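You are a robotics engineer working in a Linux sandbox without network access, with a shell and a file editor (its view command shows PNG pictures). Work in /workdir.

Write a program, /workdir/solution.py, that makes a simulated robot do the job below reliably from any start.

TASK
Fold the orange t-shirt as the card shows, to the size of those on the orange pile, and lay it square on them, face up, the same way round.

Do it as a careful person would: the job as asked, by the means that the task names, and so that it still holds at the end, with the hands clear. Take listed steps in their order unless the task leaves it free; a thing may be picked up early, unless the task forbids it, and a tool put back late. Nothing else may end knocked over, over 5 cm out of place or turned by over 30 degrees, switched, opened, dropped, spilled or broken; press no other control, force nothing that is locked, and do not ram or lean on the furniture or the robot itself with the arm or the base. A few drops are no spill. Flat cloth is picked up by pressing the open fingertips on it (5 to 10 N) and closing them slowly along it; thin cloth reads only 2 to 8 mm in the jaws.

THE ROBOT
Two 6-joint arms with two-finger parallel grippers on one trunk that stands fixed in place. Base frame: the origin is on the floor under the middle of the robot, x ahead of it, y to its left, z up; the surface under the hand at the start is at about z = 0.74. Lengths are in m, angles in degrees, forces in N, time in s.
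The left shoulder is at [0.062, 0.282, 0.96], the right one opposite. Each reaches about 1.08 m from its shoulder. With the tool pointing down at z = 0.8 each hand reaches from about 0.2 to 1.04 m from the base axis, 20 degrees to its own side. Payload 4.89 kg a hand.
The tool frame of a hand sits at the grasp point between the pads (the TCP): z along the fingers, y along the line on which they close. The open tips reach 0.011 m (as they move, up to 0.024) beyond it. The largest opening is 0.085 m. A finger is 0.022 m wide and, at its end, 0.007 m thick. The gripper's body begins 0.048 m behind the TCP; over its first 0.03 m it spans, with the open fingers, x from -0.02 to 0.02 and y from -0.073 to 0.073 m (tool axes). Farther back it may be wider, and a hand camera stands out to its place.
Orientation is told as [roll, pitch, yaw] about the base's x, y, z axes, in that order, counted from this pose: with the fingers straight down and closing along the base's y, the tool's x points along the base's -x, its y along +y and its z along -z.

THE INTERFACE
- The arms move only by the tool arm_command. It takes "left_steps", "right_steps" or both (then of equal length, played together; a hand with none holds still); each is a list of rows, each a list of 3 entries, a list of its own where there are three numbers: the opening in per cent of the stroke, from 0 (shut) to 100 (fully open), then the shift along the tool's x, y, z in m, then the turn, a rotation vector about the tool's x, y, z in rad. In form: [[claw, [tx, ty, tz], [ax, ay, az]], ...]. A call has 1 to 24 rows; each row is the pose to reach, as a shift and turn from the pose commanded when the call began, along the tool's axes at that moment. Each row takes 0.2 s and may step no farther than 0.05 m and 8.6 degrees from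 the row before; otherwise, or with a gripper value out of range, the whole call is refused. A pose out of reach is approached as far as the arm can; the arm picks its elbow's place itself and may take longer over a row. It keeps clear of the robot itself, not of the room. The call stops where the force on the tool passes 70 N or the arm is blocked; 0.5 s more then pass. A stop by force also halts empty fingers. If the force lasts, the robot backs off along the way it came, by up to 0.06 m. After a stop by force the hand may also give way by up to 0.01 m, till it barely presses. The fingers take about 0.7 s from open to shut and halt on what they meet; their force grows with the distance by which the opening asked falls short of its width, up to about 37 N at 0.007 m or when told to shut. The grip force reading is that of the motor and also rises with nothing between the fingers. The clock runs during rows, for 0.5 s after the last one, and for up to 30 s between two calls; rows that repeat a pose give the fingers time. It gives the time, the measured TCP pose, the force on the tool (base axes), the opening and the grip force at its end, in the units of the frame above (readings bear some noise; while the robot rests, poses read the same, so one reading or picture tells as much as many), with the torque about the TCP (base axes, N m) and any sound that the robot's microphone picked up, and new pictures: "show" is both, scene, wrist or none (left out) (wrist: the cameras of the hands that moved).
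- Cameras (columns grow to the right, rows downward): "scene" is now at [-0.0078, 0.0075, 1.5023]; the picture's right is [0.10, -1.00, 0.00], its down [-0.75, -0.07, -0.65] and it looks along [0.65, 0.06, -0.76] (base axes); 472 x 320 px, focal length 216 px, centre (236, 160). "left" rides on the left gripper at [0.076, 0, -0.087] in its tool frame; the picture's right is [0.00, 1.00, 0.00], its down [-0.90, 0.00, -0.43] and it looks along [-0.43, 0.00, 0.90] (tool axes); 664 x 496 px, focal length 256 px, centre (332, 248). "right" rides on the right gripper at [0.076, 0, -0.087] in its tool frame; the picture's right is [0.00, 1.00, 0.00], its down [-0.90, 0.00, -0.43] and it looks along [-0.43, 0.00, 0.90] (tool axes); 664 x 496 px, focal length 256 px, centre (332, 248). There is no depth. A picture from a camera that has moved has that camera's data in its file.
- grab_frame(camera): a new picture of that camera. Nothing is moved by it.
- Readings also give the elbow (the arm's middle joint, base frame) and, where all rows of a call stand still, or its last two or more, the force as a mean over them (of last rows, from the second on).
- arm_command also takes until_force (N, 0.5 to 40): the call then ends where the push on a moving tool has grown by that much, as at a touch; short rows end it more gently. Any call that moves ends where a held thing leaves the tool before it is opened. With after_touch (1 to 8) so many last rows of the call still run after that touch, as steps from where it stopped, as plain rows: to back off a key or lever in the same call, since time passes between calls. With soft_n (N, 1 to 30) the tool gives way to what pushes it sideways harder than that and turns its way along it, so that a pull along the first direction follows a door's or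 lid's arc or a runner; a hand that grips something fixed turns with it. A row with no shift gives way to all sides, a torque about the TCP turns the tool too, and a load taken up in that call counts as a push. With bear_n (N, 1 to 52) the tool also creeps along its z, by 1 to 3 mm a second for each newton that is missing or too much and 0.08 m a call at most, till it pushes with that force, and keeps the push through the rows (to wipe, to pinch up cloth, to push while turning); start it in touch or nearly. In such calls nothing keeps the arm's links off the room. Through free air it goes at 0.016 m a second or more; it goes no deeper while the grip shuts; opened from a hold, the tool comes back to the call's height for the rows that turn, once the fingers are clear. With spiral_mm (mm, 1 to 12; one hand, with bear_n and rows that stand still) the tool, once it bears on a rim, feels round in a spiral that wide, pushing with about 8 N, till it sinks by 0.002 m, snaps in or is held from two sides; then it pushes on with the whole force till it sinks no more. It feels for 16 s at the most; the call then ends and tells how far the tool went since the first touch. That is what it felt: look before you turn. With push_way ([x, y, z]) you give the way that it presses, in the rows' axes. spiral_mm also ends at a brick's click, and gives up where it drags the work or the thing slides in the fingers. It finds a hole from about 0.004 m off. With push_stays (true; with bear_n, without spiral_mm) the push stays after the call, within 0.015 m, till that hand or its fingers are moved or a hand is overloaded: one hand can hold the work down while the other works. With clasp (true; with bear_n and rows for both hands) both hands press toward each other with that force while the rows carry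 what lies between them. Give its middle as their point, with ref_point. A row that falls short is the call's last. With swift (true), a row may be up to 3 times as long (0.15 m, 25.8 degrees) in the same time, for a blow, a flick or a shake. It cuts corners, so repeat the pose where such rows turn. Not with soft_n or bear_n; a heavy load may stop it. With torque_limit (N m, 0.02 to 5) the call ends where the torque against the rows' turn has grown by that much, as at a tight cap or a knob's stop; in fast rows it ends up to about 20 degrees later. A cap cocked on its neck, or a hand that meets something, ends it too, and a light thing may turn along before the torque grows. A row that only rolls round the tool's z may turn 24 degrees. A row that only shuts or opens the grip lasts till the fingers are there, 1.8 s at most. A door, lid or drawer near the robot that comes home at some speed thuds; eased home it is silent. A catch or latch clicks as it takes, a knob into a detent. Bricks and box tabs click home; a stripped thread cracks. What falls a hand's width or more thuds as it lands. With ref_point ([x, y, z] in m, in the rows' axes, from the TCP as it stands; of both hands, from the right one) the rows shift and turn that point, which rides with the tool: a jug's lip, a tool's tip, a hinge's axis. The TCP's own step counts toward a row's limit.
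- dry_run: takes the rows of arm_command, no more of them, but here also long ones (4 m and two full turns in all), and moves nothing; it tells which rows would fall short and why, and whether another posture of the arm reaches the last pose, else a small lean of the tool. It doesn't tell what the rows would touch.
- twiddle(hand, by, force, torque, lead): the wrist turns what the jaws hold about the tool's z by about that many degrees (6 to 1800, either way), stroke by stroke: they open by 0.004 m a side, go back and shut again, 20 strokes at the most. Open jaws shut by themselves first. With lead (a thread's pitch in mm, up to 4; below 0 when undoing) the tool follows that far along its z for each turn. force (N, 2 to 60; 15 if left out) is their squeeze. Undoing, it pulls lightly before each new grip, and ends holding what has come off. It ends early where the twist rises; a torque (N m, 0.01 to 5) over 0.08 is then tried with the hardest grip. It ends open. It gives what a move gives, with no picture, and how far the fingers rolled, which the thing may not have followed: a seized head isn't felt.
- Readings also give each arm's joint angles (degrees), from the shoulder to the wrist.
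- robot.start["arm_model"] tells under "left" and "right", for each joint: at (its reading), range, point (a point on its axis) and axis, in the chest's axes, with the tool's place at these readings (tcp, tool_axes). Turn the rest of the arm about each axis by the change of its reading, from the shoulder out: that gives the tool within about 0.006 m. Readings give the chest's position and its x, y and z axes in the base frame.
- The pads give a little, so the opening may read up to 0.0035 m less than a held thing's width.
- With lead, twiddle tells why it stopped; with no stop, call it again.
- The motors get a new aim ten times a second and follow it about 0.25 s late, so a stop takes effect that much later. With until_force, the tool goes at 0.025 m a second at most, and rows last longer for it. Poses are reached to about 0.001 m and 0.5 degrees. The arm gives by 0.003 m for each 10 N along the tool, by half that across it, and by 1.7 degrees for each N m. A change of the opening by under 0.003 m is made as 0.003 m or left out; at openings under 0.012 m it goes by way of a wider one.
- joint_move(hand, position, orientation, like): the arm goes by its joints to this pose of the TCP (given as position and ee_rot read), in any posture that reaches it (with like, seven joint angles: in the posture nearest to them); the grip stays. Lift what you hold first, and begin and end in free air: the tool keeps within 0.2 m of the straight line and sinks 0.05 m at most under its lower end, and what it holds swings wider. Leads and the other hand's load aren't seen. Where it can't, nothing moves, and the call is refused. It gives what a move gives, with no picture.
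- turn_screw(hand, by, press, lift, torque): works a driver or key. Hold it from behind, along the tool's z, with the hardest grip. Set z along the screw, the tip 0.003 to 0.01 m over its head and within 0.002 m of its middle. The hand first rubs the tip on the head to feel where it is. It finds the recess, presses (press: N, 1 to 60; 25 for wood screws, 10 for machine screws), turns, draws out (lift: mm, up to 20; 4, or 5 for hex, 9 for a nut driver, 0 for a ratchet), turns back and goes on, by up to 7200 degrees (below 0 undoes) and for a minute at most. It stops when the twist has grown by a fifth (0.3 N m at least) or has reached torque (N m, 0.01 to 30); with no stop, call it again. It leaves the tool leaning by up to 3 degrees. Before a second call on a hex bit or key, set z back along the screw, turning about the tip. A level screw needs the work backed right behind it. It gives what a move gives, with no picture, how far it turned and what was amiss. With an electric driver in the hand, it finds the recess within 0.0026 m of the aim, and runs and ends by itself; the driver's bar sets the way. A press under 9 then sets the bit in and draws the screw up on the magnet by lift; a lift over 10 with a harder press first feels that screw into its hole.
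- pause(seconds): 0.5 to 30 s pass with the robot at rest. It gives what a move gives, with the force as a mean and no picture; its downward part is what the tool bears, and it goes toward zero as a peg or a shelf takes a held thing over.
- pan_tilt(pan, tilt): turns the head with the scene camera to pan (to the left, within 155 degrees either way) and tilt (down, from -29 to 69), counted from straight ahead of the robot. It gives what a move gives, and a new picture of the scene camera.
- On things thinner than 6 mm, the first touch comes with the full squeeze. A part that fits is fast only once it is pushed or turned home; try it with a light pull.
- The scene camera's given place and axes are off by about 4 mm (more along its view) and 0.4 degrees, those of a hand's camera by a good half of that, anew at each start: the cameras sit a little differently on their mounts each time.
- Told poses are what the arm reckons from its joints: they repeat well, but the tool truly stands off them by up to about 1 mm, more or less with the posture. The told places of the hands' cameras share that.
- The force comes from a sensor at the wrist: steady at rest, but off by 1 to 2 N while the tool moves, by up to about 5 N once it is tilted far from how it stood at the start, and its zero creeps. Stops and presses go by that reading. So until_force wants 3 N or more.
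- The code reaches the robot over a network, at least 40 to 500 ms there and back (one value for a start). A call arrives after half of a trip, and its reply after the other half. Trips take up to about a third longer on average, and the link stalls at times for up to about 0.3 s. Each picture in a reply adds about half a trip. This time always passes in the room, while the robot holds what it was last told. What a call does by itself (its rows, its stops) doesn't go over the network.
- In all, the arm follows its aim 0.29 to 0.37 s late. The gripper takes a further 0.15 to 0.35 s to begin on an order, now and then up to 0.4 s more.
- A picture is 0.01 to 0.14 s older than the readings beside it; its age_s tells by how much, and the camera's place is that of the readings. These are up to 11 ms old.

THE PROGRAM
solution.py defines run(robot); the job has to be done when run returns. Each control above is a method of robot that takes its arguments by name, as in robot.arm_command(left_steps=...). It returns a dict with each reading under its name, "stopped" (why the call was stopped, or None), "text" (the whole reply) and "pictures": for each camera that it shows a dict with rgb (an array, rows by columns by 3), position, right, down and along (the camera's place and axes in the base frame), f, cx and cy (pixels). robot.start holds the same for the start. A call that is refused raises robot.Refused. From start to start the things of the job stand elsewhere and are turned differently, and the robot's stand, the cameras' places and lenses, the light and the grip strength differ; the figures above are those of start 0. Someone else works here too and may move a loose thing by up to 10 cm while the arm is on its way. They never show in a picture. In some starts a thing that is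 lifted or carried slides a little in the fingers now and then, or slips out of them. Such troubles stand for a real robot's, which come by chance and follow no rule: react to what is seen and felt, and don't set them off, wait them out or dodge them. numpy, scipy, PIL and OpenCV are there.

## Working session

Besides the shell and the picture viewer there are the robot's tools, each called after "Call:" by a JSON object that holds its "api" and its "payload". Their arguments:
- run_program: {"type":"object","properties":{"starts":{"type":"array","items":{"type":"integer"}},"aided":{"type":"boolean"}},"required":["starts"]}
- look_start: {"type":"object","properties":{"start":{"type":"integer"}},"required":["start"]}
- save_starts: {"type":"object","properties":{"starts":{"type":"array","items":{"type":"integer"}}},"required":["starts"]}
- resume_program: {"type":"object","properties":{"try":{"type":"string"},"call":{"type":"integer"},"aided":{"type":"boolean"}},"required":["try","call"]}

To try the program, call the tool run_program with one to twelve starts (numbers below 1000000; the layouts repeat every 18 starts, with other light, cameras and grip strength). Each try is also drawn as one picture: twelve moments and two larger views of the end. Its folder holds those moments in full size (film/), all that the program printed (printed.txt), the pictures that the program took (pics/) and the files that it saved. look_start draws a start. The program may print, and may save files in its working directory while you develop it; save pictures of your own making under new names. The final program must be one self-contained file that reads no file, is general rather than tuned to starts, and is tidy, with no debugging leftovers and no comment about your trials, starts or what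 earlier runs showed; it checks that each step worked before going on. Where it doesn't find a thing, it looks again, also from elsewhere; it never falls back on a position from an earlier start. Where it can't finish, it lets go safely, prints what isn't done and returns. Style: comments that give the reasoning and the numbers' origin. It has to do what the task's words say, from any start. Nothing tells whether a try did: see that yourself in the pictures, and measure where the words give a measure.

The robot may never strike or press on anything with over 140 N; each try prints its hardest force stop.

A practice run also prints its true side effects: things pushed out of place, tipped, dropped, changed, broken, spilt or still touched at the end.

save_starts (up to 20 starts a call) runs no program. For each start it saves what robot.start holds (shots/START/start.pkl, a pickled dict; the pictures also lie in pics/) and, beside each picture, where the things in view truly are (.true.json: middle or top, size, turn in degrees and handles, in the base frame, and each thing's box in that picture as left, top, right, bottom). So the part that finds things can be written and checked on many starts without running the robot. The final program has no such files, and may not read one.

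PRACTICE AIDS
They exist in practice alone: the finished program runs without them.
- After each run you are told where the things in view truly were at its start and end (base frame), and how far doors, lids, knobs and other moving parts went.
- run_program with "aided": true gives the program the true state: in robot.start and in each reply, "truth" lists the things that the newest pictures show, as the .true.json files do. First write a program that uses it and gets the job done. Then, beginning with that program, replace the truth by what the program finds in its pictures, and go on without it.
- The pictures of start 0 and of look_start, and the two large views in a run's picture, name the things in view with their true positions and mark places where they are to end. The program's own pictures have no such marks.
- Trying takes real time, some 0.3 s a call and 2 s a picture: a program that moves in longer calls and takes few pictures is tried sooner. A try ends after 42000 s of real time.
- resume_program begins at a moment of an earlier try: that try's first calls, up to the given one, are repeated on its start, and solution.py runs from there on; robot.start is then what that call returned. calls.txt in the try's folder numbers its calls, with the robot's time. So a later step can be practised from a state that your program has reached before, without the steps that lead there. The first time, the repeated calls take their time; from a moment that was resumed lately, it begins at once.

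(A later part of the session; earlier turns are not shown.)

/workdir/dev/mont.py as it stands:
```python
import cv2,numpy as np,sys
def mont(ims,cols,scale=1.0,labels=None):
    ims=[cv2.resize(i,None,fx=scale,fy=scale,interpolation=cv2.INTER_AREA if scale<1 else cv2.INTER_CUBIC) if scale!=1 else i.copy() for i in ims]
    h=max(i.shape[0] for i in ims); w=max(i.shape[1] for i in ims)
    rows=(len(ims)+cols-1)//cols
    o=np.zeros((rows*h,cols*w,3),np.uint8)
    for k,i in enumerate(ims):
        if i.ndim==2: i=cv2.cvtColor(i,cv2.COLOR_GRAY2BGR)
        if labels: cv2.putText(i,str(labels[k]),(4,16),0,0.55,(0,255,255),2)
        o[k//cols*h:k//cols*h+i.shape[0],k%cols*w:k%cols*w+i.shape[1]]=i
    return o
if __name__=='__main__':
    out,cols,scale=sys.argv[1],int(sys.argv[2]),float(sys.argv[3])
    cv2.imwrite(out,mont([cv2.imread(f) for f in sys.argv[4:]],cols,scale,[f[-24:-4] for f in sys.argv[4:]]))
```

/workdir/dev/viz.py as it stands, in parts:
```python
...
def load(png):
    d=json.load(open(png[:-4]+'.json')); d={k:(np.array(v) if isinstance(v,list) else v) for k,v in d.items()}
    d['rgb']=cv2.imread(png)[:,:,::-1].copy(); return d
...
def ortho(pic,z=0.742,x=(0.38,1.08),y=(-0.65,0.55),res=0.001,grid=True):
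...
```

Call:
{"api": "run_program", "payload": {"starts": [0,1,2,3,4,5,6,7,8,9,10,11], "aided": true}}

```text
start 0: the program ran to its end; ended at 142 s after 56 calls; force stops 0; side effects: none; picture: runs/018_start0/film.png
truly, at the start (base frame, m): orange t-shirt middle [0.636, 0.08, 0.751], its own corners (two of the hem, then the upper outer ends) [[0.534, 0.212, 0.742], [0.478, -0.074, 0.742], [0.702, -0.138, 0.741], [0.622, 0.257, 0.741]], the middle of its top edge [0.808, 0.122, 0.742], 54% lying open; folded orange t-shirt middle [0.584, -0.321, 0.771], turned -86.0 degrees; folded orange t-shirt middle [0.597, -0.325, 0.75], turned -88.0 degrees; folding card middle [0.87, -0.339, 0.842], turned -100.0 degrees; lantern stem middle [0.53, 0.616, 0.808], turned -90.0 degrees; teal lantern rib middle [0.732, 0.598, 0.81], turned -180.0 degrees
truly, at the end (base frame, m): orange t-shirt middle [0.51, -0.004, 0.754], its own corners (two of the hem, then the upper outer ends) [[0.406, 0.067, 0.737], [0.39, -0.054, 0.736], [0.468, 0.007, 0.756], [0.457, -0.023, 0.773]], the middle of its top edge [0.405, -0.003, 0.72], 22% lying open; folded orange t-shirt middle [0.584, -0.321, 0.771], turned -86.0 degrees; folded orange t-shirt middle [0.597, -0.325, 0.75], turned -88.0 degrees
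ERR Trouble('a hand was stopped on its way or could not reach')

start 1: the program ran to its end; ended at 112 s after 42 calls; force stops 0; side effects: camp tee is still touched; picture: runs/018_start1/film.png
truly, at the start (base frame, m): orange t-shirt middle [0.668, -0.044, 0.751], its own corners (two of the hem, then the upper outer ends) [[0.551, 0.075, 0.742], [0.529, -0.215, 0.742], [0.758, -0.253, 0.741], [0.632, 0.13, 0.741]], the middle of its top edge [0.834, 0.018, 0.742], 54% lying open; folded orange t-shirt middle [0.623, -0.496, 0.771], turned -97.0 degrees; folded orange t-shirt middle [0.632, -0.51, 0.75], turned -99.0 degrees; folding card middle [0.879, -0.483, 0.842], turned -89.0 degrees; teal lantern rib middle [0.732, 0.448, 0.81], turned -180.0 degrees; lantern stem middle [0.53, 0.466, 0.808], turned -90.0 degrees; teal lantern rib middle [0.732, 0.486, 0.81], turned -180.0 degrees
truly, at the end (base frame, m): orange t-shirt middle [0.683, 0.021, 0.75], its own corners (two of the hem, then the upper outer ends) [[0.91, 0.111, 0.741], [0.913, -0.044, 0.768], [0.526, 0.016, 0.756], [0.595, 0.061, 0.75]], the middle of its top edge [0.468, 0.011, 0.742], 43% lying open; teal lantern rib middle [0.732, 0.448, 0.81], turned -180.0 degrees; folding card middle [0.879, -0.483, 0.842], turned -89.0 degrees; teal lantern rib middle [0.732, 0.486, 0.81], turned -180.0 degrees
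ERR Trouble('no pinch')

start 2: the program ran to its end; ended at 68 s after 23 calls; force stops 0; side effects: camp tee is still touched; picture: runs/018_start2/film.png
truly, at the start (base frame, m): orange t-shirt middle [0.621, -0.095, 0.751], its own corners (two of the hem, then the upper outer ends) [[0.519, 0.038, 0.742], [0.462, -0.248, 0.742], [0.685, -0.314, 0.741], [0.607, 0.082, 0.741]], the middle of its top edge [0.793, -0.054, 0.742], 54% lying open; folded orange t-shirt middle [0.6, -0.489, 0.771], turned -88.0 degrees; folded orange t-shirt middle [0.61, -0.495, 0.75], turned -91.0 degrees; folding card middle [0.851, -0.498, 0.842], turned -87.0 degrees; lantern stem middle [0.53, 0.466, 0.808], turned -90.0 degrees; teal lantern rib middle [0.732, 0.448, 0.81], turned -180.0 degrees; teal lantern rib middle [0.732, 0.486, 0.81], turned -180.0 degrees; teal lantern rib middle [0.732, 0.524, 0.81], turned -180.0 degrees; stem holder middle [0.53, 0.524, 0.748], turned -90.0 degrees; teal lantern rib middle [0.732, 0.562, 0.81], turned -180.0 degrees
truly, at the end (base frame, m): orange t-shirt middle [0.658, 0.132, 0.749], its own corners (two of the hem, then the upper outer ends) [[0.841, 0.35, 0.742], [0.911, 0.121, 0.794], [0.605, 0.059, 0.767], [0.467, 0.207, 0.773]], the middle of its top edge [0.468, 0.017, 0.742], 68% lying open; teal lantern rib middle [0.732, 0.447, 0.81], turned -180.0 degrees; teal lantern rib middle [0.732, 0.486, 0.81], turned 180.0 degrees; lantern stem middle [0.53, 0.466, 0.808], turned -90.0 degrees; teal lantern rib middle [0.732, 0.524, 0.81], turned 180.0 degrees; rib rack middle [0.735, 0.524, 0.75], turned -90.0 degrees; stem holder middle [0.53, 0.524, 0.748], turned -90.0 degrees; teal lantern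 rib middle [0.732, 0.562, 0.81], turned 180.0 degrees
ERR Trouble('a hand was stopped on its way or could not reach')

start 3: the program ran to its end; ended at 8 s after 5 calls; force stops 0; side effects: camp tee is still touched; picture: runs/018_start3/film.png
truly, at the start (base frame, m): orange t-shirt middle [0.698, 0.018, 0.751], its own corners (two of the hem, then the upper outer ends) [[0.65, 0.178, 0.742], [0.495, -0.069, 0.742], [0.68, -0.209, 0.741], [0.748, 0.188, 0.741]], the middle of its top edge [0.874, -0.005, 0.742], 54% lying open; folded orange t-shirt middle [0.584, -0.383, 0.771], turned -92.0 degrees; folded orange t-shirt middle [0.593, -0.393, 0.75], turned -94.0 degrees; lantern stem middle [0.53, 0.516, 0.808], turned -90.0 degrees; teal lantern rib middle [0.732, 0.498, 0.81], turned -180.0 degrees; teal lantern rib middle [0.732, 0.536, 0.81], turned -180.0 degrees; folding card middle [0.852, -0.467, 0.842], turned -88.0 degrees; teal lantern rib middle [0.732, 0.574, 0.81], turned -180.0 degrees; stem holder middle [0.53, 0.574, 0.748], turned -90.0 degrees
truly, at the end (base frame, m): orange t-shirt middle [0.698, 0.018, 0.751], its own corners (two of the hem, then the upper outer ends) [[0.65, 0.178, 0.742], [0.495, -0.069, 0.742], [0.681, -0.209, 0.742], [0.75, 0.188, 0.741]], the middle of its top edge [0.874, -0.005, 0.742], 54% lying open; folded orange t-shirt middle [0.584, -0.383, 0.771], turned -92.0 degrees; folded orange t-shirt middle [0.593, -0.393, 0.75], turned -94.0 degrees; folding card middle [0.852, -0.467, 0.842], turned -88.0 degrees; teal lantern rib middle [0.732, 0.498, 0.81], turned -180.0 degrees; teal lantern rib middle [0.732, 0.536, 0.81], turned -180.0 degrees
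ERR Trouble('no pinch')

start 4: the program ran to its end; ended at 8 s after 5 calls; force stops 0; side effects: camp tee is still touched; picture: runs/018_start4/film.png
truly, at the start (base frame, m): orange t-shirt middle [0.691, -0.023, 0.751], its own corners (two of the hem, then the upper outer ends) [[0.613, 0.125, 0.742], [0.509, -0.147, 0.742], [0.718, -0.249, 0.741], [0.707, 0.154, 0.741]], the middle of its top edge [0.868, -0.011, 0.742], 54% lying open; teal lantern rib middle [0.732, 0.498, 0.81], turned -180.0 degrees; teal lantern rib middle [0.732, 0.536, 0.81], turned -180.0 degrees; folded orange t-shirt middle [0.623, -0.459, 0.771], turned -78.0 degrees; teal lantern rib middle [0.732, 0.574, 0.81], turned -180.0 degrees; folded orange t-shirt middle [0.637, -0.458, 0.75], turned -81.0 degrees; folding card middle [0.895, -0.405, 0.842], turned -91.0 degrees; teal lantern rib middle [0.732, 0.612, 0.81], turned -180.0 degrees; lantern stem middle [0.53, 0.516, 0.808], turned -90.0 degrees; rib rack middle [0.735, 0.574, 0.75], turned -90.0 degrees; teal lantern rib middle [0.732, 0.65, 0.81], turned -180.0 degrees; stem holder middle [0.53, 0.574, 0.748], turned -90.0 degrees
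truly, at the end (base frame, m): orange t-shirt middle [0.692, -0.024, 0.751], its own corners (two of the hem, then the upper outer ends) [[0.613, 0.125, 0.742], [0.509, -0.147, 0.742], [0.733, -0.243, 0.741], [0.71, 0.154, 0.741]], the middle of its top edge [0.869, -0.018, 0.741], 53% lying open; folding card middle [0.895, -0.405, 0.842], turned -91.0 degrees; folded orange t-shirt middle [0.623, -0.459, 0.771], turned -78.0 degrees; folded orange t-shirt middle [0.637, -0.458, 0.75], turned -81.0 degrees; teal lantern rib middle [0.732, 0.498, 0.81], turned -180.0 degrees
ERR Trouble('no pinch')

start 5: the program ran to its end; ended at 10 s after 5 calls; force stops 0; side effects: camp tee is still touched; picture: runs/018_start5/film.png
truly, at the start (base frame, m): orange t-shirt middle [0.666, 0.007, 0.751], its own corners (two of the hem, then the upper outer ends) [[0.588, 0.155, 0.742], [0.483, -0.116, 0.742], [0.691, -0.219, 0.741], [0.682, 0.184, 0.741]], the middle of its top edge [0.842, 0.018, 0.742], 54% lying open; teal lantern rib middle [0.732, 0.498, 0.81], turned -180.0 degrees; teal lantern rib middle [0.732, 0.536, 0.81], turned -180.0 degrees; folded orange t-shirt middle [0.589, -0.372, 0.771], turned -91.0 degrees; folded orange t-shirt middle [0.598, -0.381, 0.75], turned -94.0 degrees; teal lantern rib middle [0.732, 0.574, 0.81], turned -180.0 degrees; lantern stem middle [0.53, 0.516, 0.808], turned -90.0 degrees; teal lantern rib middle [0.732, 0.612, 0.81], turned -180.0 degrees; rib rack middle [0.735, 0.574, 0.75], turned -90.0 degrees; teal lantern rib middle [0.732, 0.65, 0.81], turned -180.0 degrees; stem holder middle [0.53, 0.574, 0.748], turned -90.0 degrees; folding card middle [0.856, -0.459, 0.842], turned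 -86.0 degrees
truly, at the end (base frame, m): orange t-shirt middle [0.667, 0.009, 0.751], its own corners (two of the hem, then the upper outer ends) [[0.589, 0.158, 0.742], [0.483, -0.116, 0.742], [0.699, -0.218, 0.741], [0.703, 0.181, 0.742]], the middle of its top edge [0.844, 0.019, 0.741], 54% lying open; folded orange t-shirt middle [0.589, -0.372, 0.771], turned -91.0 degrees; folded orange t-shirt middle [0.598, -0.381, 0.75], turned -94.0 degrees; folding card middle [0.856, -0.459, 0.842], turned -86.0 degrees; teal lantern rib middle [0.732, 0.498, 0.81], turned -180.0 degrees; teal lantern rib middle [0.732, 0.536, 0.81], turned -180.0 degrees
ERR Trouble('no pinch')

start 6: the program ran to its end; ended at 146 s after 56 calls; force stops 0; side effects: none; picture: runs/018_start6/film.png
truly, at the start (base frame, m): orange t-shirt middle [0.657, 0.009, 0.751], its own corners (two of the hem, then the upper outer ends) [[0.533, 0.12, 0.742], [0.53, -0.171, 0.742], [0.761, -0.194, 0.741], [0.611, 0.18, 0.741]], the middle of its top edge [0.819, 0.081, 0.742], 54% lying open; folded orange t-shirt middle [0.587, -0.451, 0.771], turned -93.0 degrees; folded orange t-shirt middle [0.596, -0.462, 0.75], turned -96.0 degrees; lantern stem middle [0.53, 0.516, 0.808], turned -90.0 degrees; folding card middle [0.848, -0.395, 0.842], turned -89.0 degrees; teal lantern rib middle [0.732, 0.498, 0.81], turned -180.0 degrees; teal lantern rib middle [0.732, 0.536, 0.81], turned -180.0 degrees; stem holder middle [0.53, 0.574, 0.748], turned -90.0 degrees
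truly, at the end (base frame, m): orange t-shirt middle [0.513, -0.011, 0.753], its own corners (two of the hem, then the upper outer ends) [[0.409, 0.003, 0.713], [0.402, -0.098, 0.744], [0.467, -0.023, 0.747], [0.475, 0.027, 0.75]], the middle of its top edge [0.415, -0.019, 0.723], 23% lying open; folded orange t-shirt middle [0.587, -0.451, 0.771], turned -93.0 degrees; folded orange t-shirt middle [0.596, -0.462, 0.75], turned -96.0 degrees
ERR Trouble('a hand was stopped on its way or could not reach')

start 7: the program ran to its end; ended at 114 s after 42 calls; force stops 0; side effects: camp tee is still touched; picture: runs/018_start7/film.png
truly, at the start (base frame, m): orange t-shirt middle [0.634, -0.062, 0.751], its own corners (two of the hem, then the upper outer ends) [[0.531, 0.069, 0.742], [0.478, -0.218, 0.742], [0.702, -0.28, 0.741], [0.618, 0.115, 0.741]], the middle of its top edge [0.806, -0.018, 0.742], 54% lying open; folded orange t-shirt middle [0.628, -0.55, 0.771], turned -90.0 degrees; folded orange t-shirt middle [0.637, -0.558, 0.75], turned -93.0 degrees; lantern stem middle [0.53, 0.416, 0.808], turned -90.0 degrees; teal lantern rib middle [0.732, 0.398, 0.81], turned -180.0 degrees
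truly, at the end (base frame, m): orange t-shirt middle [0.68, -0.001, 0.749], its own corners (two of the hem, then the upper outer ends) [[0.915, 0.061, 0.758], [0.916, -0.054, 0.744], [0.534, 0.017, 0.752], [0.526, -0.012, 0.756]], the middle of its top edge [0.465, -0.011, 0.742], 44% lying open; teal lantern rib middle [0.732, 0.398, 0.81], turned -180.0 degrees; teal lantern rib middle [0.732, 0.436, 0.81], turned -180.0 degrees; rib rack middle [0.735, 0.474, 0.75], turned -90.0 degrees; teal lantern rib middle [0.732, 0.474, 0.81], turned -180.0 degrees; folding card middle [0.875, -0.481, 0.842], turned -89.0 degrees
ERR Trouble('no pinch')

start 8: the program ran to its end; ended at 7 s after 5 calls; force stops 0; side effects: camp tee is still touched; picture: runs/018_start8/film.png
truly, at the start (base frame, m): orange t-shirt middle [0.682, 0.01, 0.751], its own corners (two of the hem, then the upper outer ends) [[0.602, 0.157, 0.742], [0.502, -0.117, 0.742], [0.712, -0.215, 0.741], [0.696, 0.187, 0.741]], the middle of its top edge [0.859, 0.025, 0.742], 54% lying open; folded orange t-shirt middle [0.589, -0.38, 0.771], turned -92.0 degrees; folding card middle [0.847, -0.446, 0.842], turned -90.0 degrees; folded orange t-shirt middle [0.598, -0.389, 0.75], turned -94.0 degrees; lantern stem middle [0.53, 0.516, 0.808], turned -90.0 degrees; teal lantern rib middle [0.732, 0.498, 0.81], turned -180.0 degrees
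truly, at the end (base frame, m): orange t-shirt middle [0.682, 0.01, 0.751], its own corners (two of the hem, then the upper outer ends) [[0.602, 0.157, 0.742], [0.502, -0.117, 0.742], [0.719, -0.215, 0.742], [0.699, 0.188, 0.741]], the middle of its top edge [0.859, 0.024, 0.742], 54% lying open; folded orange t-shirt middle [0.589, -0.38, 0.771], turned -92.0 degrees; folded orange t-shirt middle [0.598, -0.389, 0.75], turned -94.0 degrees; folding card middle [0.847, -0.446, 0.842], turned -90.0 degrees; teal lantern rib middle [0.732, 0.498, 0.81], turned -180.0 degrees; teal lantern rib middle [0.732, 0.536, 0.81], turned -180.0 degrees
ERR Trouble('no pinch')

start 9: the program ran to its end; ended at 28 s after 12 calls; force stops 1, the hardest at 70 N; side effects: none; picture: runs/018_start9/film.png
truly, at the start (base frame, m): orange t-shirt middle [0.682, 0.113, 0.751], its own corners (two of the hem, then the upper outer ends) [[0.553, 0.219, 0.742], [0.563, -0.072, 0.742], [0.795, -0.085, 0.741], [0.628, 0.282, 0.741]], the middle of its top edge [0.84, 0.193, 0.742], 54% lying open; teal lantern rib middle [0.732, 0.598, 0.81], turned -180.0 degrees; folded orange t-shirt middle [0.596, -0.308, 0.771], turned -91.0 degrees; lantern stem middle [0.53, 0.616, 0.808], turned -90.0 degrees; teal lantern rib middle [0.732, 0.636, 0.81], turned -180.0 degrees; folded orange t-shirt middle [0.605, -0.318, 0.75], turned -94.0 degrees; folding card middle [0.863, -0.253, 0.842], turned -86.0 degrees; teal lantern rib middle [0.732, 0.674, 0.81], turned -180.0 degrees; teal lantern rib middle [0.732, 0.712, 0.81], turned -180.0 degrees; rib rack middle [0.735, 0.674, 0.75], turned -90.0 degrees; stem holder middle [0.53, 0.674, 0.748], turned -90.0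 degrees; teal lantern rib middle [0.732, 0.75, 0.81], turned -180.0 degrees
truly, at the end (base frame, m): orange t-shirt middle [0.621, 0.075, 0.745], its own corners (two of the hem, then the upper outer ends) [[0.863, 0.248, 0.742], [0.849, -0.091, 0.751], [0.503, -0.18, 0.752], [0.525, 0.321, 0.765]], the middle of its top edge [0.585, 0.076, 0.746], 78% lying open; folding card middle [0.889, -0.25, 0.842], turned -94.0 degrees; folded orange t-shirt middle [0.596, -0.308, 0.771], turned -91.0 degrees; folded orange t-shirt middle [0.605, -0.318, 0.75], turned -94.0 degrees; teal lantern rib middle [0.732, 0.598, 0.81], turned -180.0 degrees; teal lantern rib middle [0.732, 0.636, 0.81], turned -180.0 degrees
ERR Trouble('a hand was stopped on its way or could not reach')

start 10: the program ran to its end; ended at 9 s after 5 calls; force stops 0; side effects: camp tee is still touched; picture: runs/018_start10/film.png
truly, at the start (base frame, m): orange t-shirt middle [0.637, -0.089, 0.751], its own corners (two of the hem, then the upper outer ends) [[0.542, 0.049, 0.742], [0.47, -0.234, 0.742], [0.69, -0.31, 0.741], [0.632, 0.089, 0.741]], the middle of its top edge [0.811, -0.056, 0.742], 54% lying open; folded orange t-shirt middle [0.579, -0.465, 0.771], turned -90.0 degrees; folded orange t-shirt middle [0.589, -0.473, 0.75], turned -93.0 degrees; lantern stem middle [0.53, 0.466, 0.808], turned -90.0 degrees; teal lantern rib middle [0.732, 0.448, 0.81], turned -180.0 degrees; teal lantern rib middle [0.732, 0.486, 0.81], turned -180.0 degrees; folding card middle [0.875, -0.462, 0.842], turned -89.0 degrees
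truly, at the end (base frame, m): orange t-shirt middle [0.637, -0.088, 0.751], its own corners (two of the hem, then the upper outer ends) [[0.542, 0.049, 0.742], [0.47, -0.234, 0.742], [0.69, -0.31, 0.741], [0.647, 0.079, 0.745]], the middle of its top edge [0.811, -0.055, 0.741], 54% lying open; folded orange t-shirt middle [0.579, -0.465, 0.771], turned -90.0 degrees; folded orange t-shirt middle [0.589, -0.473, 0.75], turned -93.0 degrees; folding card middle [0.875, -0.462, 0.842], turned -89.0 degrees; teal lantern rib middle [0.732, 0.448, 0.81], turned -180.0 degrees; lantern stem middle [0.53, 0.466, 0.808], turned -90.0 degrees; teal lantern rib middle [0.732, 0.486, 0.81], turned -180.0 degrees
ERR Trouble('no pinch')

start 11: the program ran to its end; ended at 9 s after 5 calls; force stops 0; side effects: camp tee is still touched; picture: runs/018_start11/film.png
truly, at the start (base frame, m): orange t-shirt middle [0.686, 0.032, 0.751], its own corners (two of the hem, then the upper outer ends) [[0.609, 0.18, 0.742], [0.503, -0.091, 0.742], [0.711, -0.194, 0.741], [0.703, 0.209, 0.741]], the middle of its top edge [0.862, 0.043, 0.742], 54% lying open; folded orange t-shirt middle [0.628, -0.371, 0.771], turned -87.0 degrees; folded orange t-shirt middle [0.639, -0.377, 0.75], turned -89.0 degrees; folding card middle [0.887, -0.436, 0.842], turned -89.0 degrees; teal lantern rib middle [0.732, 0.498, 0.81], turned -180.0 degrees; lantern stem middle [0.53, 0.516, 0.808], turned -90.0 degrees; teal lantern rib middle [0.732, 0.536, 0.81], turned -180.0 degrees
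truly, at the end (base frame, m): orange t-shirt middle [0.687, 0.034, 0.751], its own corners (two of the hem, then the upper outer ends) [[0.609, 0.183, 0.742], [0.503, -0.091, 0.742], [0.719, -0.193, 0.742], [0.726, 0.204, 0.743]], the middle of its top edge [0.865, 0.044, 0.741], 53% lying open; folded orange t-shirt middle [0.628, -0.371, 0.771], turned -87.0 degrees; folded orange t-shirt middle [0.639, -0.377, 0.75], turned -89.0 degrees; folding card middle [0.887, -0.436, 0.842], turned -89.0 degrees; teal lantern rib middle [0.732, 0.498, 0.81], turned -180.0 degrees; teal lantern rib middle [0.732, 0.536, 0.81], turned -180.0 degrees; rib rack middle [0.735, 0.574, 0.75], turned -90.0 degrees; teal lantern rib middle [0.732, 0.574, 0.81], turned -180.0 degrees; lantern stem middle [0.53, 0.516, 0.808], turned -90.0 degrees
ERR Trouble('no pinch')
```

```bash
cd /workdir/dev; for s in 3 4 5 8 10 11 0; do echo "-- $s"; grep -E '^#(4|5) ' ../runs/018_start$s/log.txt | cut -c1-230; done; echo; for s in 9 2; do echo "-- $s"; grep -v truth ../runs/018_start$s/log.txt | grep -E '^#|>>' | tail -4 | cut -c1-420; done
```

```text
-- 3
#4 t5.9 real 11 n11  | l [0.8003, 0.1111, 0.7703] [-0.1, 0.1, 39.7] F[0.0, 0.2, 0.2] w0.0360 g0 | r [0.7542, -0.1555, 0.7706] [-0.1, 0.0, -58.5] F[1.1, 0.3, -0.5] w0.0356 g0
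#5 t7.9 real 41 n2 {'bear_n': 7} | l [0.8006, 0.1111, 0.7657] [-0.4, 0.0, 39.7] F[0.6, -1.3, 6.9] w0.0000 g31 | r [0.7546, -0.1552, 0.765] [0.1, 0.0, -58.5] F[-1.9, -0.2, 7.2] w0.0000 g31
-- 4
#4 t6.1 real 13 n11  | l [0.7684, 0.0883, 0.7703] [0.1, 0.0, 51.4] F[0.5, -0.7, 0.3] w0.0356 g0 | r [0.7742, -0.1841, 0.7703] [0.2, 0.1, -47.0] F[0.4, 0.3, -0.2] w0.0360 g0
#5 t8.0 real 52 n2 {'bear_n': 7} | l [0.7684, 0.0883, 0.7655] [0.0, 0.0, 51.4] F[-1.4, 0.5, 8.2] w0.0000 g22 | r [0.7747, -0.1844, 0.7661] [0.4, -0.1, -47.0] F[0.6, -0.3, 7.2] w0.0036 g26
-- 5
#4 t7.3 real 13 n11  | l [0.7454, 0.12, 0.7708] [0.2, -0.1, 51.0] F[0.2, 0.2, 0.1] w0.0363 g0 | r [0.7499, -0.1551, 0.7709] [-0.1, -0.1, -48.2] F[-0.7, 0.2, 0.0] w0.0351 g0
#5 t9.5 real 52 n2 {'bear_n': 7} | l [0.7462, 0.1197, 0.7665] [0.1, -0.1, 50.9] F[-1.5, 0.8, 8.4] w0.0035 g25 | r [0.7497, -0.1552, 0.7655] [0.1, -0.1, -48.2] F[0.8, 0.3, 6.0] w0.0000 g18
-- 8
#4 t5.5 real 10 n11  | l [0.759, 0.1229, 0.771] [-0.1, 0.1, 52.3] F[-0.1, -0.1, 1.0] w0.0356 g0 | r [0.7699, -0.1556, 0.7709] [0.1, -0.2, -46.6] F[-0.1, 0.2, 0.5] w0.0351 g0
#5 t7.4 real 39 n2 {'bear_n': 7} | l [0.7592, 0.1228, 0.7657] [-0.2, 0.1, 52.7] F[-1.2, 0.1, 7.5] w0.0000 g29 | r [0.7702, -0.1557, 0.766] [0.2, -0.3, -47.1] F[1.2, -0.4, 6.7] w0.0000 g26
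-- 10
#4 t6.6 real 13 n11  | l [0.6578, 0.0533, 0.7705] [0.0, 0.2, 59.7] F[0.2, 0.6, -0.1] w0.0365 g0 | r [0.7074, -0.2842, 0.7705] [0.0, -0.1, -43.4] F[0.7, 0.6, 0.7] w0.0361 g0
#5 t8.8 real 52 n2 {'bear_n': 7} | l [0.6582, 0.0533, 0.7675] [-0.1, 0.2, 59.7] F[-0.4, 0.9, 6.7] w0.0034 g30 | r [0.7076, -0.2841, 0.7653] [0.1, -0.2, -43.3] F[-0.7, -0.3, 7.8] w0.0000 g24
-- 11
#4 t5.6 real 10 n11  | l [0.7646, 0.1467, 0.7709] [0.0, 0.0, 50.9] F[0.3, -0.2, 0.4] w0.0365 g0 | r [0.769, -0.1286, 0.7704] [0.1, 0.0, -47.9] F[-0.4, 0.4, 0.6] w0.0361 g0
#5 t8.8 real 85 n2 {'bear_n': 7} | l [0.7648, 0.147, 0.7664] [-0.1, 0.2, 50.9] F[-1.3, 0.0, 7.8] w0.0042 g24 | r [0.7697, -0.1289, 0.766] [0.2, 0.0, -47.8] F[-1.0, -0.2, 5.7] w0.0000 g19
-- 0
#4 t6.0 real 12 n12  | l [0.6953, 0.2061, 0.771] [-0.1, 0.2, 61.4] F[0.1, -0.1, 0.4] w0.0360 g0 | r [0.7489, -0.0612, 0.7711] [-0.1, -0.2, -37.7] F[-0.2, -0.9, 0.2] w0.0356 g0
#5 t9.3 real 116 n2 {'bear_n': 7} | l [0.6956, 0.2062, 0.7668] [-0.4, 0.1, 61.3] F[1.3, -0.1, 5.8] w0.0041 g37 | r [0.7497, -0.0609, 0.7667] [0.3, 0.2, -37.7] F[-1.3, -0.1, 8.0] w0.0032 g36

-- 9
#9 t20.5 real 549 n3  | l [0.4931, 0.2924, 0.8934] [-6.7, -24.2, 16.5] F[-0.8, 0.3, -0.5] w0.0344 g0 | r [0.4924, -0.1236, 0.8913] [6.7, -24.3, -16.5] F[0.6, 0.9, 0.0] w0.0340 g0
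#10 t24.3 real 554 n11  | l [0.66, 0.1293, 1.209] [-0.2, -3.2, 0.1] F[-1.0, -0.1, -0.5] w0.0852 g0 | r [0.6597, -0.4001, 1.0972] [0.2, 0.0, 0.0] F[0.0, 0.5, -0.1] w0.0852 g0
#12 t27.7 real 567 n12  | l [0.8487, 0.231, 0.8204] [0.0, -0.1, -2.4] F[-2.0, -1.7, 0.5] w0.0356 g0 | r [0.8333, -0.0903, 0.8175] [-0.2, 0.4, -2.6] F[-0.6, -0.1, 1.4] w0.0360 g0
      >> stopped in row 12 (right hand): the force on the tool passed its limit at 70 N (the readings are from after the stop); the commanded pose is now the measured one ['stopped in row 12 (right hand): the force on the tool passed its limit at 70 N (the readings are from after the stop); the commanded pose is now the measured one']
-- 2
#21 t56.5 real 715 n19  | l [0.9252, 0.0317, 0.7709] [-0.2, 12.1, 130.7] F[0.2, 0.5, -0.4] w0.0355 g0 | r [0.6669, -0.1284, 0.7681] [0.2, -0.2, 110.7] F[0.2, -0.2, 1.1] w0.0360 g0
#22 t62.7 real 854 n2 {'bear_n': 7} | l [0.9268, 0.0308, 0.7676] [0.2, 12.2, 130.8] F[-1.1, 0.5, 7.9] w0.0045 g5 | r [0.6678, -0.1287, 0.7662] [0.0, -0.4, 110.6] F[-0.7, -0.6, 7.1] w0.0047 g3
#23 t67.9 real 959 n16  | l [0.8859, 0.1513, 0.807] [17.9, 42.2, 137.4] F[-0.6, -1.3, -0.6] w0.0040 g5 | r [0.5815, 0.0973, 0.7901] [-0.2, 44.6, 110.6] F[1.2, 0.0, -0.1] w0.0032 g29
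      >> stopped in row 16 (left hand): the arm was blocked (forearm on something outside); the commanded pose is now the measured one ['stopped in row 16 (left hand): the arm was blocked (forearm on something outside); the commanded pose is now the measured one']
```

```bash
cd /workdir/dev; python sh2.py '018_start[01267]' o1: 7 0.40
```

```text
26
```

View /workdir/dev/out/a.png

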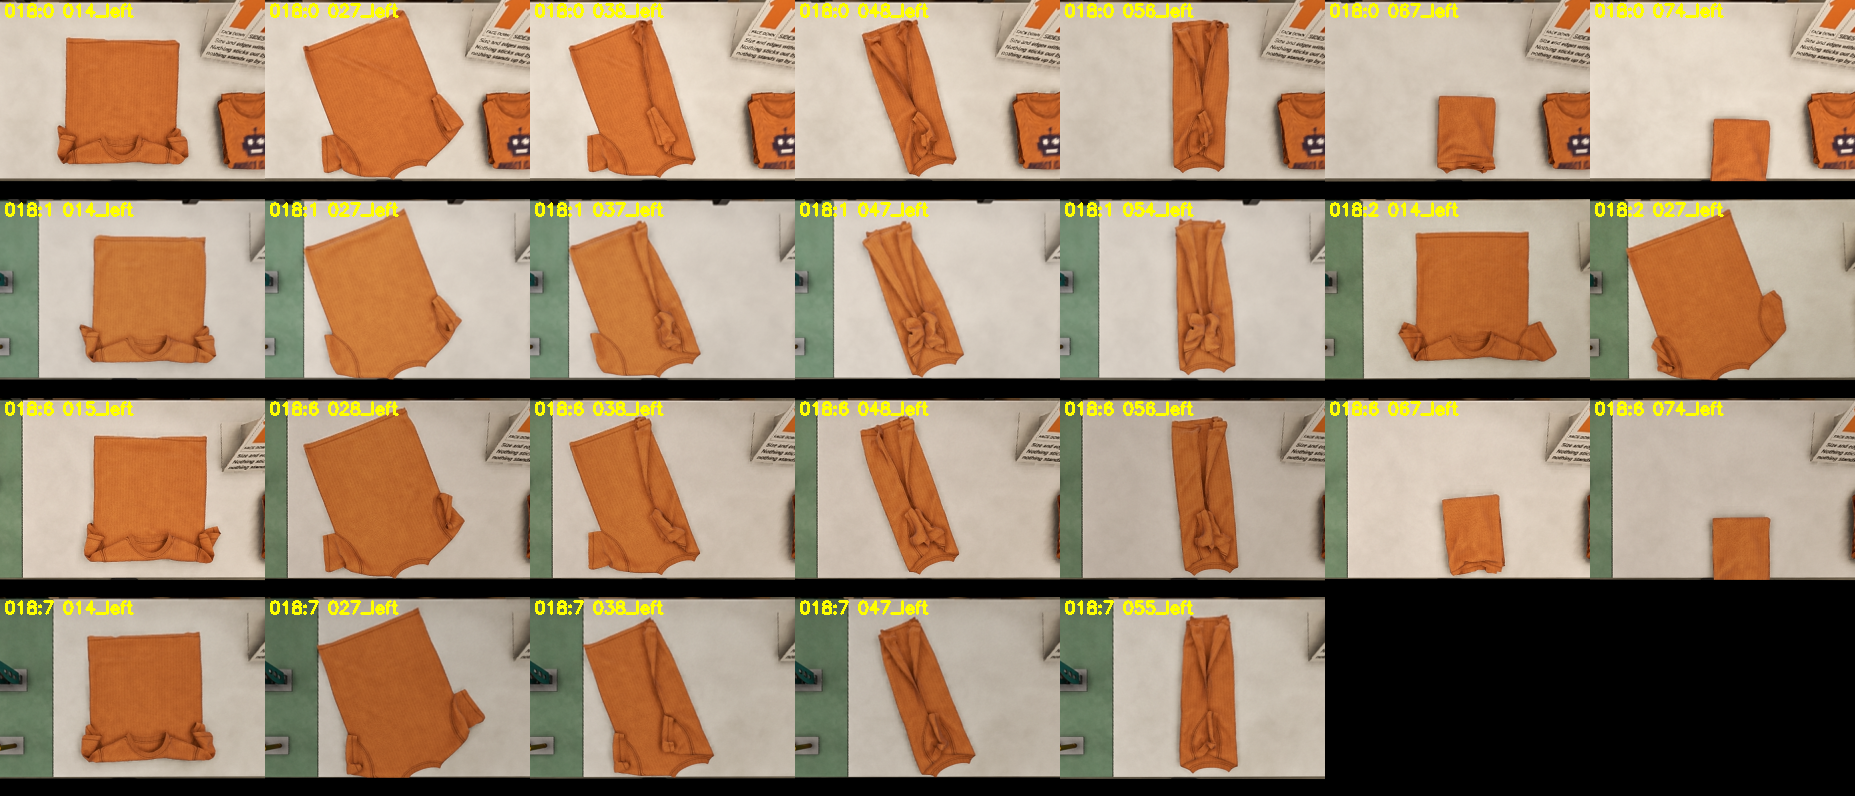

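```bash
cd /workdir/dev; echo "-- 0"; grep -v truth ../runs/018_start0/log.txt | grep -E '^#|>>|strip|pack' | sed -n '17,60p' | cut -c1-200 | sed 's/real [0-9]* //'; for s in 6 1 7; do echo "-- $s"; grep -v truth ../runs/018_start$s/log.txt | grep -E '^#|>>|strip|pack' | tail -4 | cut -c1-300| sed 's/real [0-9]* //'; done
```

```text
-- 0
#21 t53.8 n19  | l [0.9288, 0.0308, 0.7711] [-0.1, 12.0, 130.5] F[-0.5, -0.1, 0.9] w0.0356 g0 | r [0.6212, -0.1417, 0.769] [-0.2, 0.1, 110.6] F[0.9, -0.3, 1.3] w0.0351 g0
#22 t59.7 n2 {'bear_n': 7} | l [0.9301, 0.0296, 0.7683] [-0.3, 12.1, 130.4] F[-2.2, 0.3, 7.1] w0.0032 g6 | r [0.6224, -0.1413, 0.7688] [-0.2, 0.1, 110.6] F[0.1, -0.3, 6.4] w0.0069 g7
#23 t63.8 n12  | l [0.889, 0.1385, 0.788] [15.8, 37.1, 136.1] F[-2.4, -0.2, 2.0] w0.0028 g4 | r [0.5474, 0.0548, 0.8055] [-0.2, 40.1, 110.9] F[0.4, -2.3, 0.8] w0.0064 g6
#24 t66.2 n1  | l [0.8889, 0.1402, 0.7879] [15.8, 37.1, 136.1] F[-1.5, 0.3, 1.6] w0.0336 g0 | r [0.5474, 0.0547, 0.8055] [-0.2, 40.1, 110.9] F[-0.8, -2.2, 0.8] w0.0344 g0
#25 t67.8 n4  | l [0.8816, 0.1589, 0.8577] [15.8, 37.1, 136.1] F[-1.3, -0.3, 2.0] w0.0336 g0 | r [0.5396, 0.0733, 0.8756] [-0.2, 40.0, 110.9] F[-1.0, -2.0, 0.9] w0.0344 g0
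#26 t72.3 n19  | l [0.6598, 0.1299, 1.2082] [0.0, -3.1, 0.1] F[0.1, 0.2, 0.0] w0.0853 g0 | r [0.6592, -0.3999, 1.0986] [0.0, 0.0, -0.1] F[0.1, 0.0, 0.0] w0.0853 g0
#28 t77.7 n19  | l [0.8224, 0.3278, 0.7694] [0.0, 0.0, -70.1] F[-0.1, 0.6, 0.3] w0.0351 g0 | r [0.4835, 0.2768, 0.7688] [0.0, -0.2, -70.1] F[-0.6, 0.1, 0.6] w0.0351 g0
#29 t83.7 n2 {'bear_n': 7} | l [0.8228, 0.3272, 0.7672] [0.3, -0.1, -70.1] F[-0.4, 0.3, 6.2] w0.0032 g34 | r [0.4843, 0.2778, 0.7669] [0.1, 0.2, -70.1] F[1.2, -1.3, 7.2] w0.0056 g3
#30 t87.8 n17  | l [0.8588, 0.2059, 0.7891] [16.2, 40.0, -70.2] F[-0.4, -1.6, -0.7] w0.0032 g34 | r [0.569, 0.0393, 0.8161] [-0.2, 39.9, -70.6] F[1.5, 2.6, -0.8] w0.0032 g37
#31 t89.3 n1  | l [0.8587, 0.2059, 0.7891] [16.2, 40.0, -70.2] F[0.8, -1.1, -1.3] w0.0344 g0 | r [0.569, 0.0394, 0.8161] [-0.2, 39.9, -70.6] F[0.8, 2.3, -0.9] w0.0344 g0
#32 t90.8 n4  | l [0.866, 0.1872, 0.8587] [16.2, 39.9, -70.2] F[1.0, -1.3, -1.3] w0.0344 g0 | r [0.5761, 0.0202, 0.8857] [-0.2, 39.9, -70.6] F[0.9, 1.0, -0.8] w0.0344 g0
#33 t94.2 n13  | l [0.6598, 0.1298, 1.2078] [0.0, -3.0, 0.0] F[-0.5, 0.5, 0.3] w0.0853 g0 | r [0.659, -0.4001, 1.0988] [-0.1, -0.1, 0.2] F[-0.6, -0.1, 0.2] w0.0853 g0
strip [0.4558 0.0281] 17.610261917114258 0.48599114813124533 0.185012419004297
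#35 t97.9 n14  | l [0.7963, 0.1784, 0.777] [0.1, 0.1, 17.6] F[0.7, 0.0, 0.3] w0.0252 g0 | r [0.5723, 0.0233, 0.7781] [0.1, -0.2, 17.5] F[-0.1, 0.1, 2.5] w0.0252 g0
#36 t98.8 n1 {'bear_n': 4} | l [0.7962, 0.178, 0.7749] [0.1, 0.1, 17.6] F[0.1, 0.0, 0.5] w0.0252 g0 | r [0.5723, 0.0231, 0.7777] [0.1, -0.2, 17.5] F[-0.1, -0.4, 2.5] w0.0252 g0
#37 t102.0 n12 {'bear_n': 4} | l [0.8147, 0.041, 0.7693] [0.3, -0.2, 0.1] F[-0.4, 1.7, 4.5] w0.0252 g1 | r [0.5549, -0.0397, 0.7681] [0.1, -0.2, 0.0] F[-0.4, 1.5, 4.4] w0.0252 g0
#38 t103.1 n2  | l [0.8144, 0.0398, 0.8174] [0.1, -0.1, 0.1] F[-0.2, 0.2, -1.0] w0.0252 g0 | r [0.5543, -0.0403, 0.8158] [-0.1, -0.1, 0.0] F[0.0, -0.8, -0.3] w0.0252 g0
#39 t106.2 n12  | l [0.6596, 0.1302, 1.2101] [0.1, -3.1, 0.1] F[-0.3, 0.8, -0.1] w0.0853 g0 | r [0.6594, -0.4003, 1.0993] [0.1, -0.2, 0.1] F[-0.3, 0.7, 0.1] w0.0853 g0
strip [0.4526 0.0227] 0.2806735038757324 0.48406294559678764 0.17933539192728326
#41 t110.0 n14  | l [0.9118, 0.1076, 0.7719] [0.1, -10.2, -89.5] F[-0.5, 0.7, 0.5] w0.0351 g0 | r [0.912, -0.0572, 0.771] [-0.1, -9.9, 90.2] F[0.5, 0.0, 0.3] w0.0356 g0
#42 t112.3 n2 {'bear_n': 7} | l [0.912, 0.1064, 0.7693] [0.2, -10.3, -89.6] F[-1.3, 0.7, 6.8] w0.0024 g38 | r [0.9124, -0.0561, 0.7685] [-0.4, -9.9, 90.2] F[-1.2, -1.2, 6.8] w0.0028 g37
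#43 t117.8 n24  | l [0.5057, 0.1048, 0.8463] [23.2, -9.0, -93.4] F[-0.7, 0.3, 1.5] w0.0020 g36 | r [0.5071, -0.0596, 0.8447] [-23.2, -9.1, 94.2] F[-0.1, -1.6, -1.2] w0.0028 g37
#44 t119.0 n2  | l [0.4811, 0.1049, 0.8103] [25.4, -9.0, -93.8] F[-1.3, 0.2, 1.5] w0.0020 g36 | r [0.4815, -0.0592, 0.8084] [-25.4, -9.1, 94.5] F[0.2, -1.2, -0.9] w0.0028 g36
#45 t120.5 n1  | l [0.481, 0.105, 0.8102] [25.4, -8.9, -93.8] F[-1.5, 0.7, 1.3] w0.0340 g0 | r [0.4815, -0.0592, 0.8083] [-25.3, -9.1, 94.5] F[0.0, -1.5, -0.6] w0.0336 g0
#46 t122.0 n4  | l [0.4605, 0.1047, 0.8801] [25.4, -8.9, -93.8] F[-1.2, 0.3, 1.2] w0.0340 g0 | r [0.4615, -0.0595, 0.8779] [-25.3, -9.1, 94.5] F[-0.6, -1.2, -1.2] w0.0336 g0
#47 t125.6 n14  | l [0.659, 0.1294, 1.2086] [-0.2, -2.9, 0.1] F[-0.7, 0.8, 0.2] w0.0853 g0 | r [0.6598, -0.3998, 1.0969] [0.2, 0.1, 0.2] F[-0.6, 0.0, 0.1] w0.0853 g0
pack [0.4513 0.024 ] -0.33660125732421875 0.24321074722736835 0.18341816396554128
#49 t129.3 n14  | l [0.6014, 0.1006, 0.778] [0.1, 0.0, -90.4] F[0.5, -0.2, 1.0] w0.0252 g0 | r [0.6007, -0.0548, 0.7762] [-0.2, -0.1, 89.9] F[0.3, 0.0, 1.4] w0.0252 g0
#50 t130.2 n1 {'bear_n': 4} | l [0.6012, 0.1004, 0.7772] [0.1, 0.0, -90.3] F[0.2, 0.2, 1.0] w0.0252 g0 | r [0.6004, -0.0549, 0.7753] [-0.2, -0.1, 89.8] F[0.0, 0.5, 1.2] w0.0252 g0
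#51 t132.2 n6 {'bear_n': 4} | l [0.5269, 0.0694, 0.7745] [0.2, 0.0, -89.9] F[0.4, 0.3, 1.9] w0.0252 g0 | r [0.5273, -0.0859, 0.7724] [-0.4, -0.2, 89.8] F[0.6, 0.1, 2.3] w0.0252 g0
#52 t133.3 n2  | l [0.5275, 0.0698, 0.8241] [-0.1, 0.0, -89.9] F[-0.6, 0.1, 0.1] w0.0252 g0 | r [0.5277, -0.086, 0.8213] [-0.3, -0.1, 89.8] F[-0.4, -0.6, -0.3] w0.0252 g0
#53 t136.8 n14  | l [0.6594, 0.1301, 1.2091] [0.1, -3.0, 0.0] F[-0.6, 0.2, -0.5] w0.0848 g0 | r [0.6592, -0.4001, 1.0992] [0.1, 0.2, 0.1] F[0.2, -0.1, -0.1] w0.0853 g0
pack [0.3791 0.0029] -3.048004150390625 0.1996874086887288 0.18177520792022728
#56 t141.6 n21  | l [0.3681, 0.086, 0.7891] [-49.8, 13.2, 71.7] F[-2.1, -0.4, 3.0] w0.0848 g0 | r [0.359, -0.079, 0.7855] [-49.4, -11.9, 100.6] F[-0.6, -1.8, -0.9] w0.0853 g0
      >> None ["left hand out of reach, approached as far as the arm can: row 18 (row 18: the arm would meet the robot's body; short by 0.004 m and 0.0 degrees)"]
    self.turn_over(pack, length)
-- 6
pack [ 0.374  -0.0082] 0.018639693036675453 0.1967549896870634 0.1821795118133112
#56 t145.6 n21  | l [0.3609, 0.079, 0.8052] [-51.9, 19.6, 66.9] F[0.3, 0.0, -1.0] w0.0848 g0 | r [0.3589, -0.0909, 0.7859] [-49.3, -12.0, 103.7] F[-0.1, 1.0, 2.2] w0.0852 g0
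      >> None ["left hand out of reach, approached as far as the arm can: row 18 (row 18: the arm would meet the robot's body; short by 0.022 m and 0.0 degrees)"]
    self.turn_over(pack, length)
-- 1
#41 t108.9 n14  | l [0.9092, 0.1001, 0.7717] [0.0, -10.0, -87.9] F[-0.8, 0.3, 1.4] w0.0359 g0 | r [0.9148, -0.0643, 0.7726] [-0.2, -10.0, 92.1] F[0.1, 0.7, -0.1] w0.0357 g0
#42 t112.0 n2 {'bear_n': 7} | l [0.9093, 0.0994, 0.77] [0.0, -10.2, -88.0] F[-0.3, 0.4, 6.8] w0.0027 g20 | r [0.9143, -0.063, 0.7655] [-0.3, -9.8, 92.1] F[-2.1, -2.6, 7.2] w0.0000 g20
    self.hem_to_top(strip, length)
    self.fold(grips, strip.at((length + P["hem_short"]) / 2, 0), -strip.u, P["hem_end"], P["hem_roll"], 0.8, P["hem_open"])
-- 7
#41 t107.3 n14  | l [0.9118, 0.0987, 0.771] [0.0, -10.0, -87.7] F[0.6, 0.6, -0.1] w0.0360 g0 | r [0.9174, -0.0659, 0.7716] [-0.1, -10.0, 92.4] F[0.6, -0.6, -0.4] w0.0360 g0
#42 t113.4 n2 {'bear_n': 7} | l [0.9107, 0.0976, 0.7657] [0.1, -9.8, -87.7] F[-1.0, 2.7, 5.9] w0.0000 g31 | r [0.9183, -0.0643, 0.7683] [-0.2, -10.0, 92.5] F[0.6, -1.2, 7.1] w0.0055 g7
    self.hem_to_top(strip, length)
    self.fold(grips, strip.at((length + P["hem_short"]) / 2, 0), -strip.u, P["hem_end"], P["hem_roll"], 0.8, P["hem_open"])
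```

```bash
cd /workdir/dev; cat > zoom.py <<'E'
"""zoom.py cols scale run:pic[:x0,x1,y0,y1] ..."""
import sys,glob,cv2,numpy as np
from viz import load,ortho
from mont import mont
ims=[];lab=[]
for a in sys.argv[3:]:
    r,s,n,*b=a.split(':'); f=glob.glob('/workdir/runs/%s_start%s/pics/%03d_*.png'%(r,s,int(n)))[0]
    b=eval(b[0]) if b else (0.40,1.0,-0.2,0.4)
    ims.append(ortho(load(f),z=0.745,x=b[:2],y=b[2:],res=0.001,grid=False)); lab.append(a[:12])
cv2.imwrite('/workdir/dev/out/a.png',mont(ims,int(sys.argv[1]),float(sys.argv[2]),lab))
E
B=0.42,0.95,-0.14,0.14; python zoom.py 6 1.1 018:0:56:$B 018:0:67:$B 018:6:56:$B 018:6:67:$B 018:1:54:$B 018:7:55:$B
```

```text
(no output)
```

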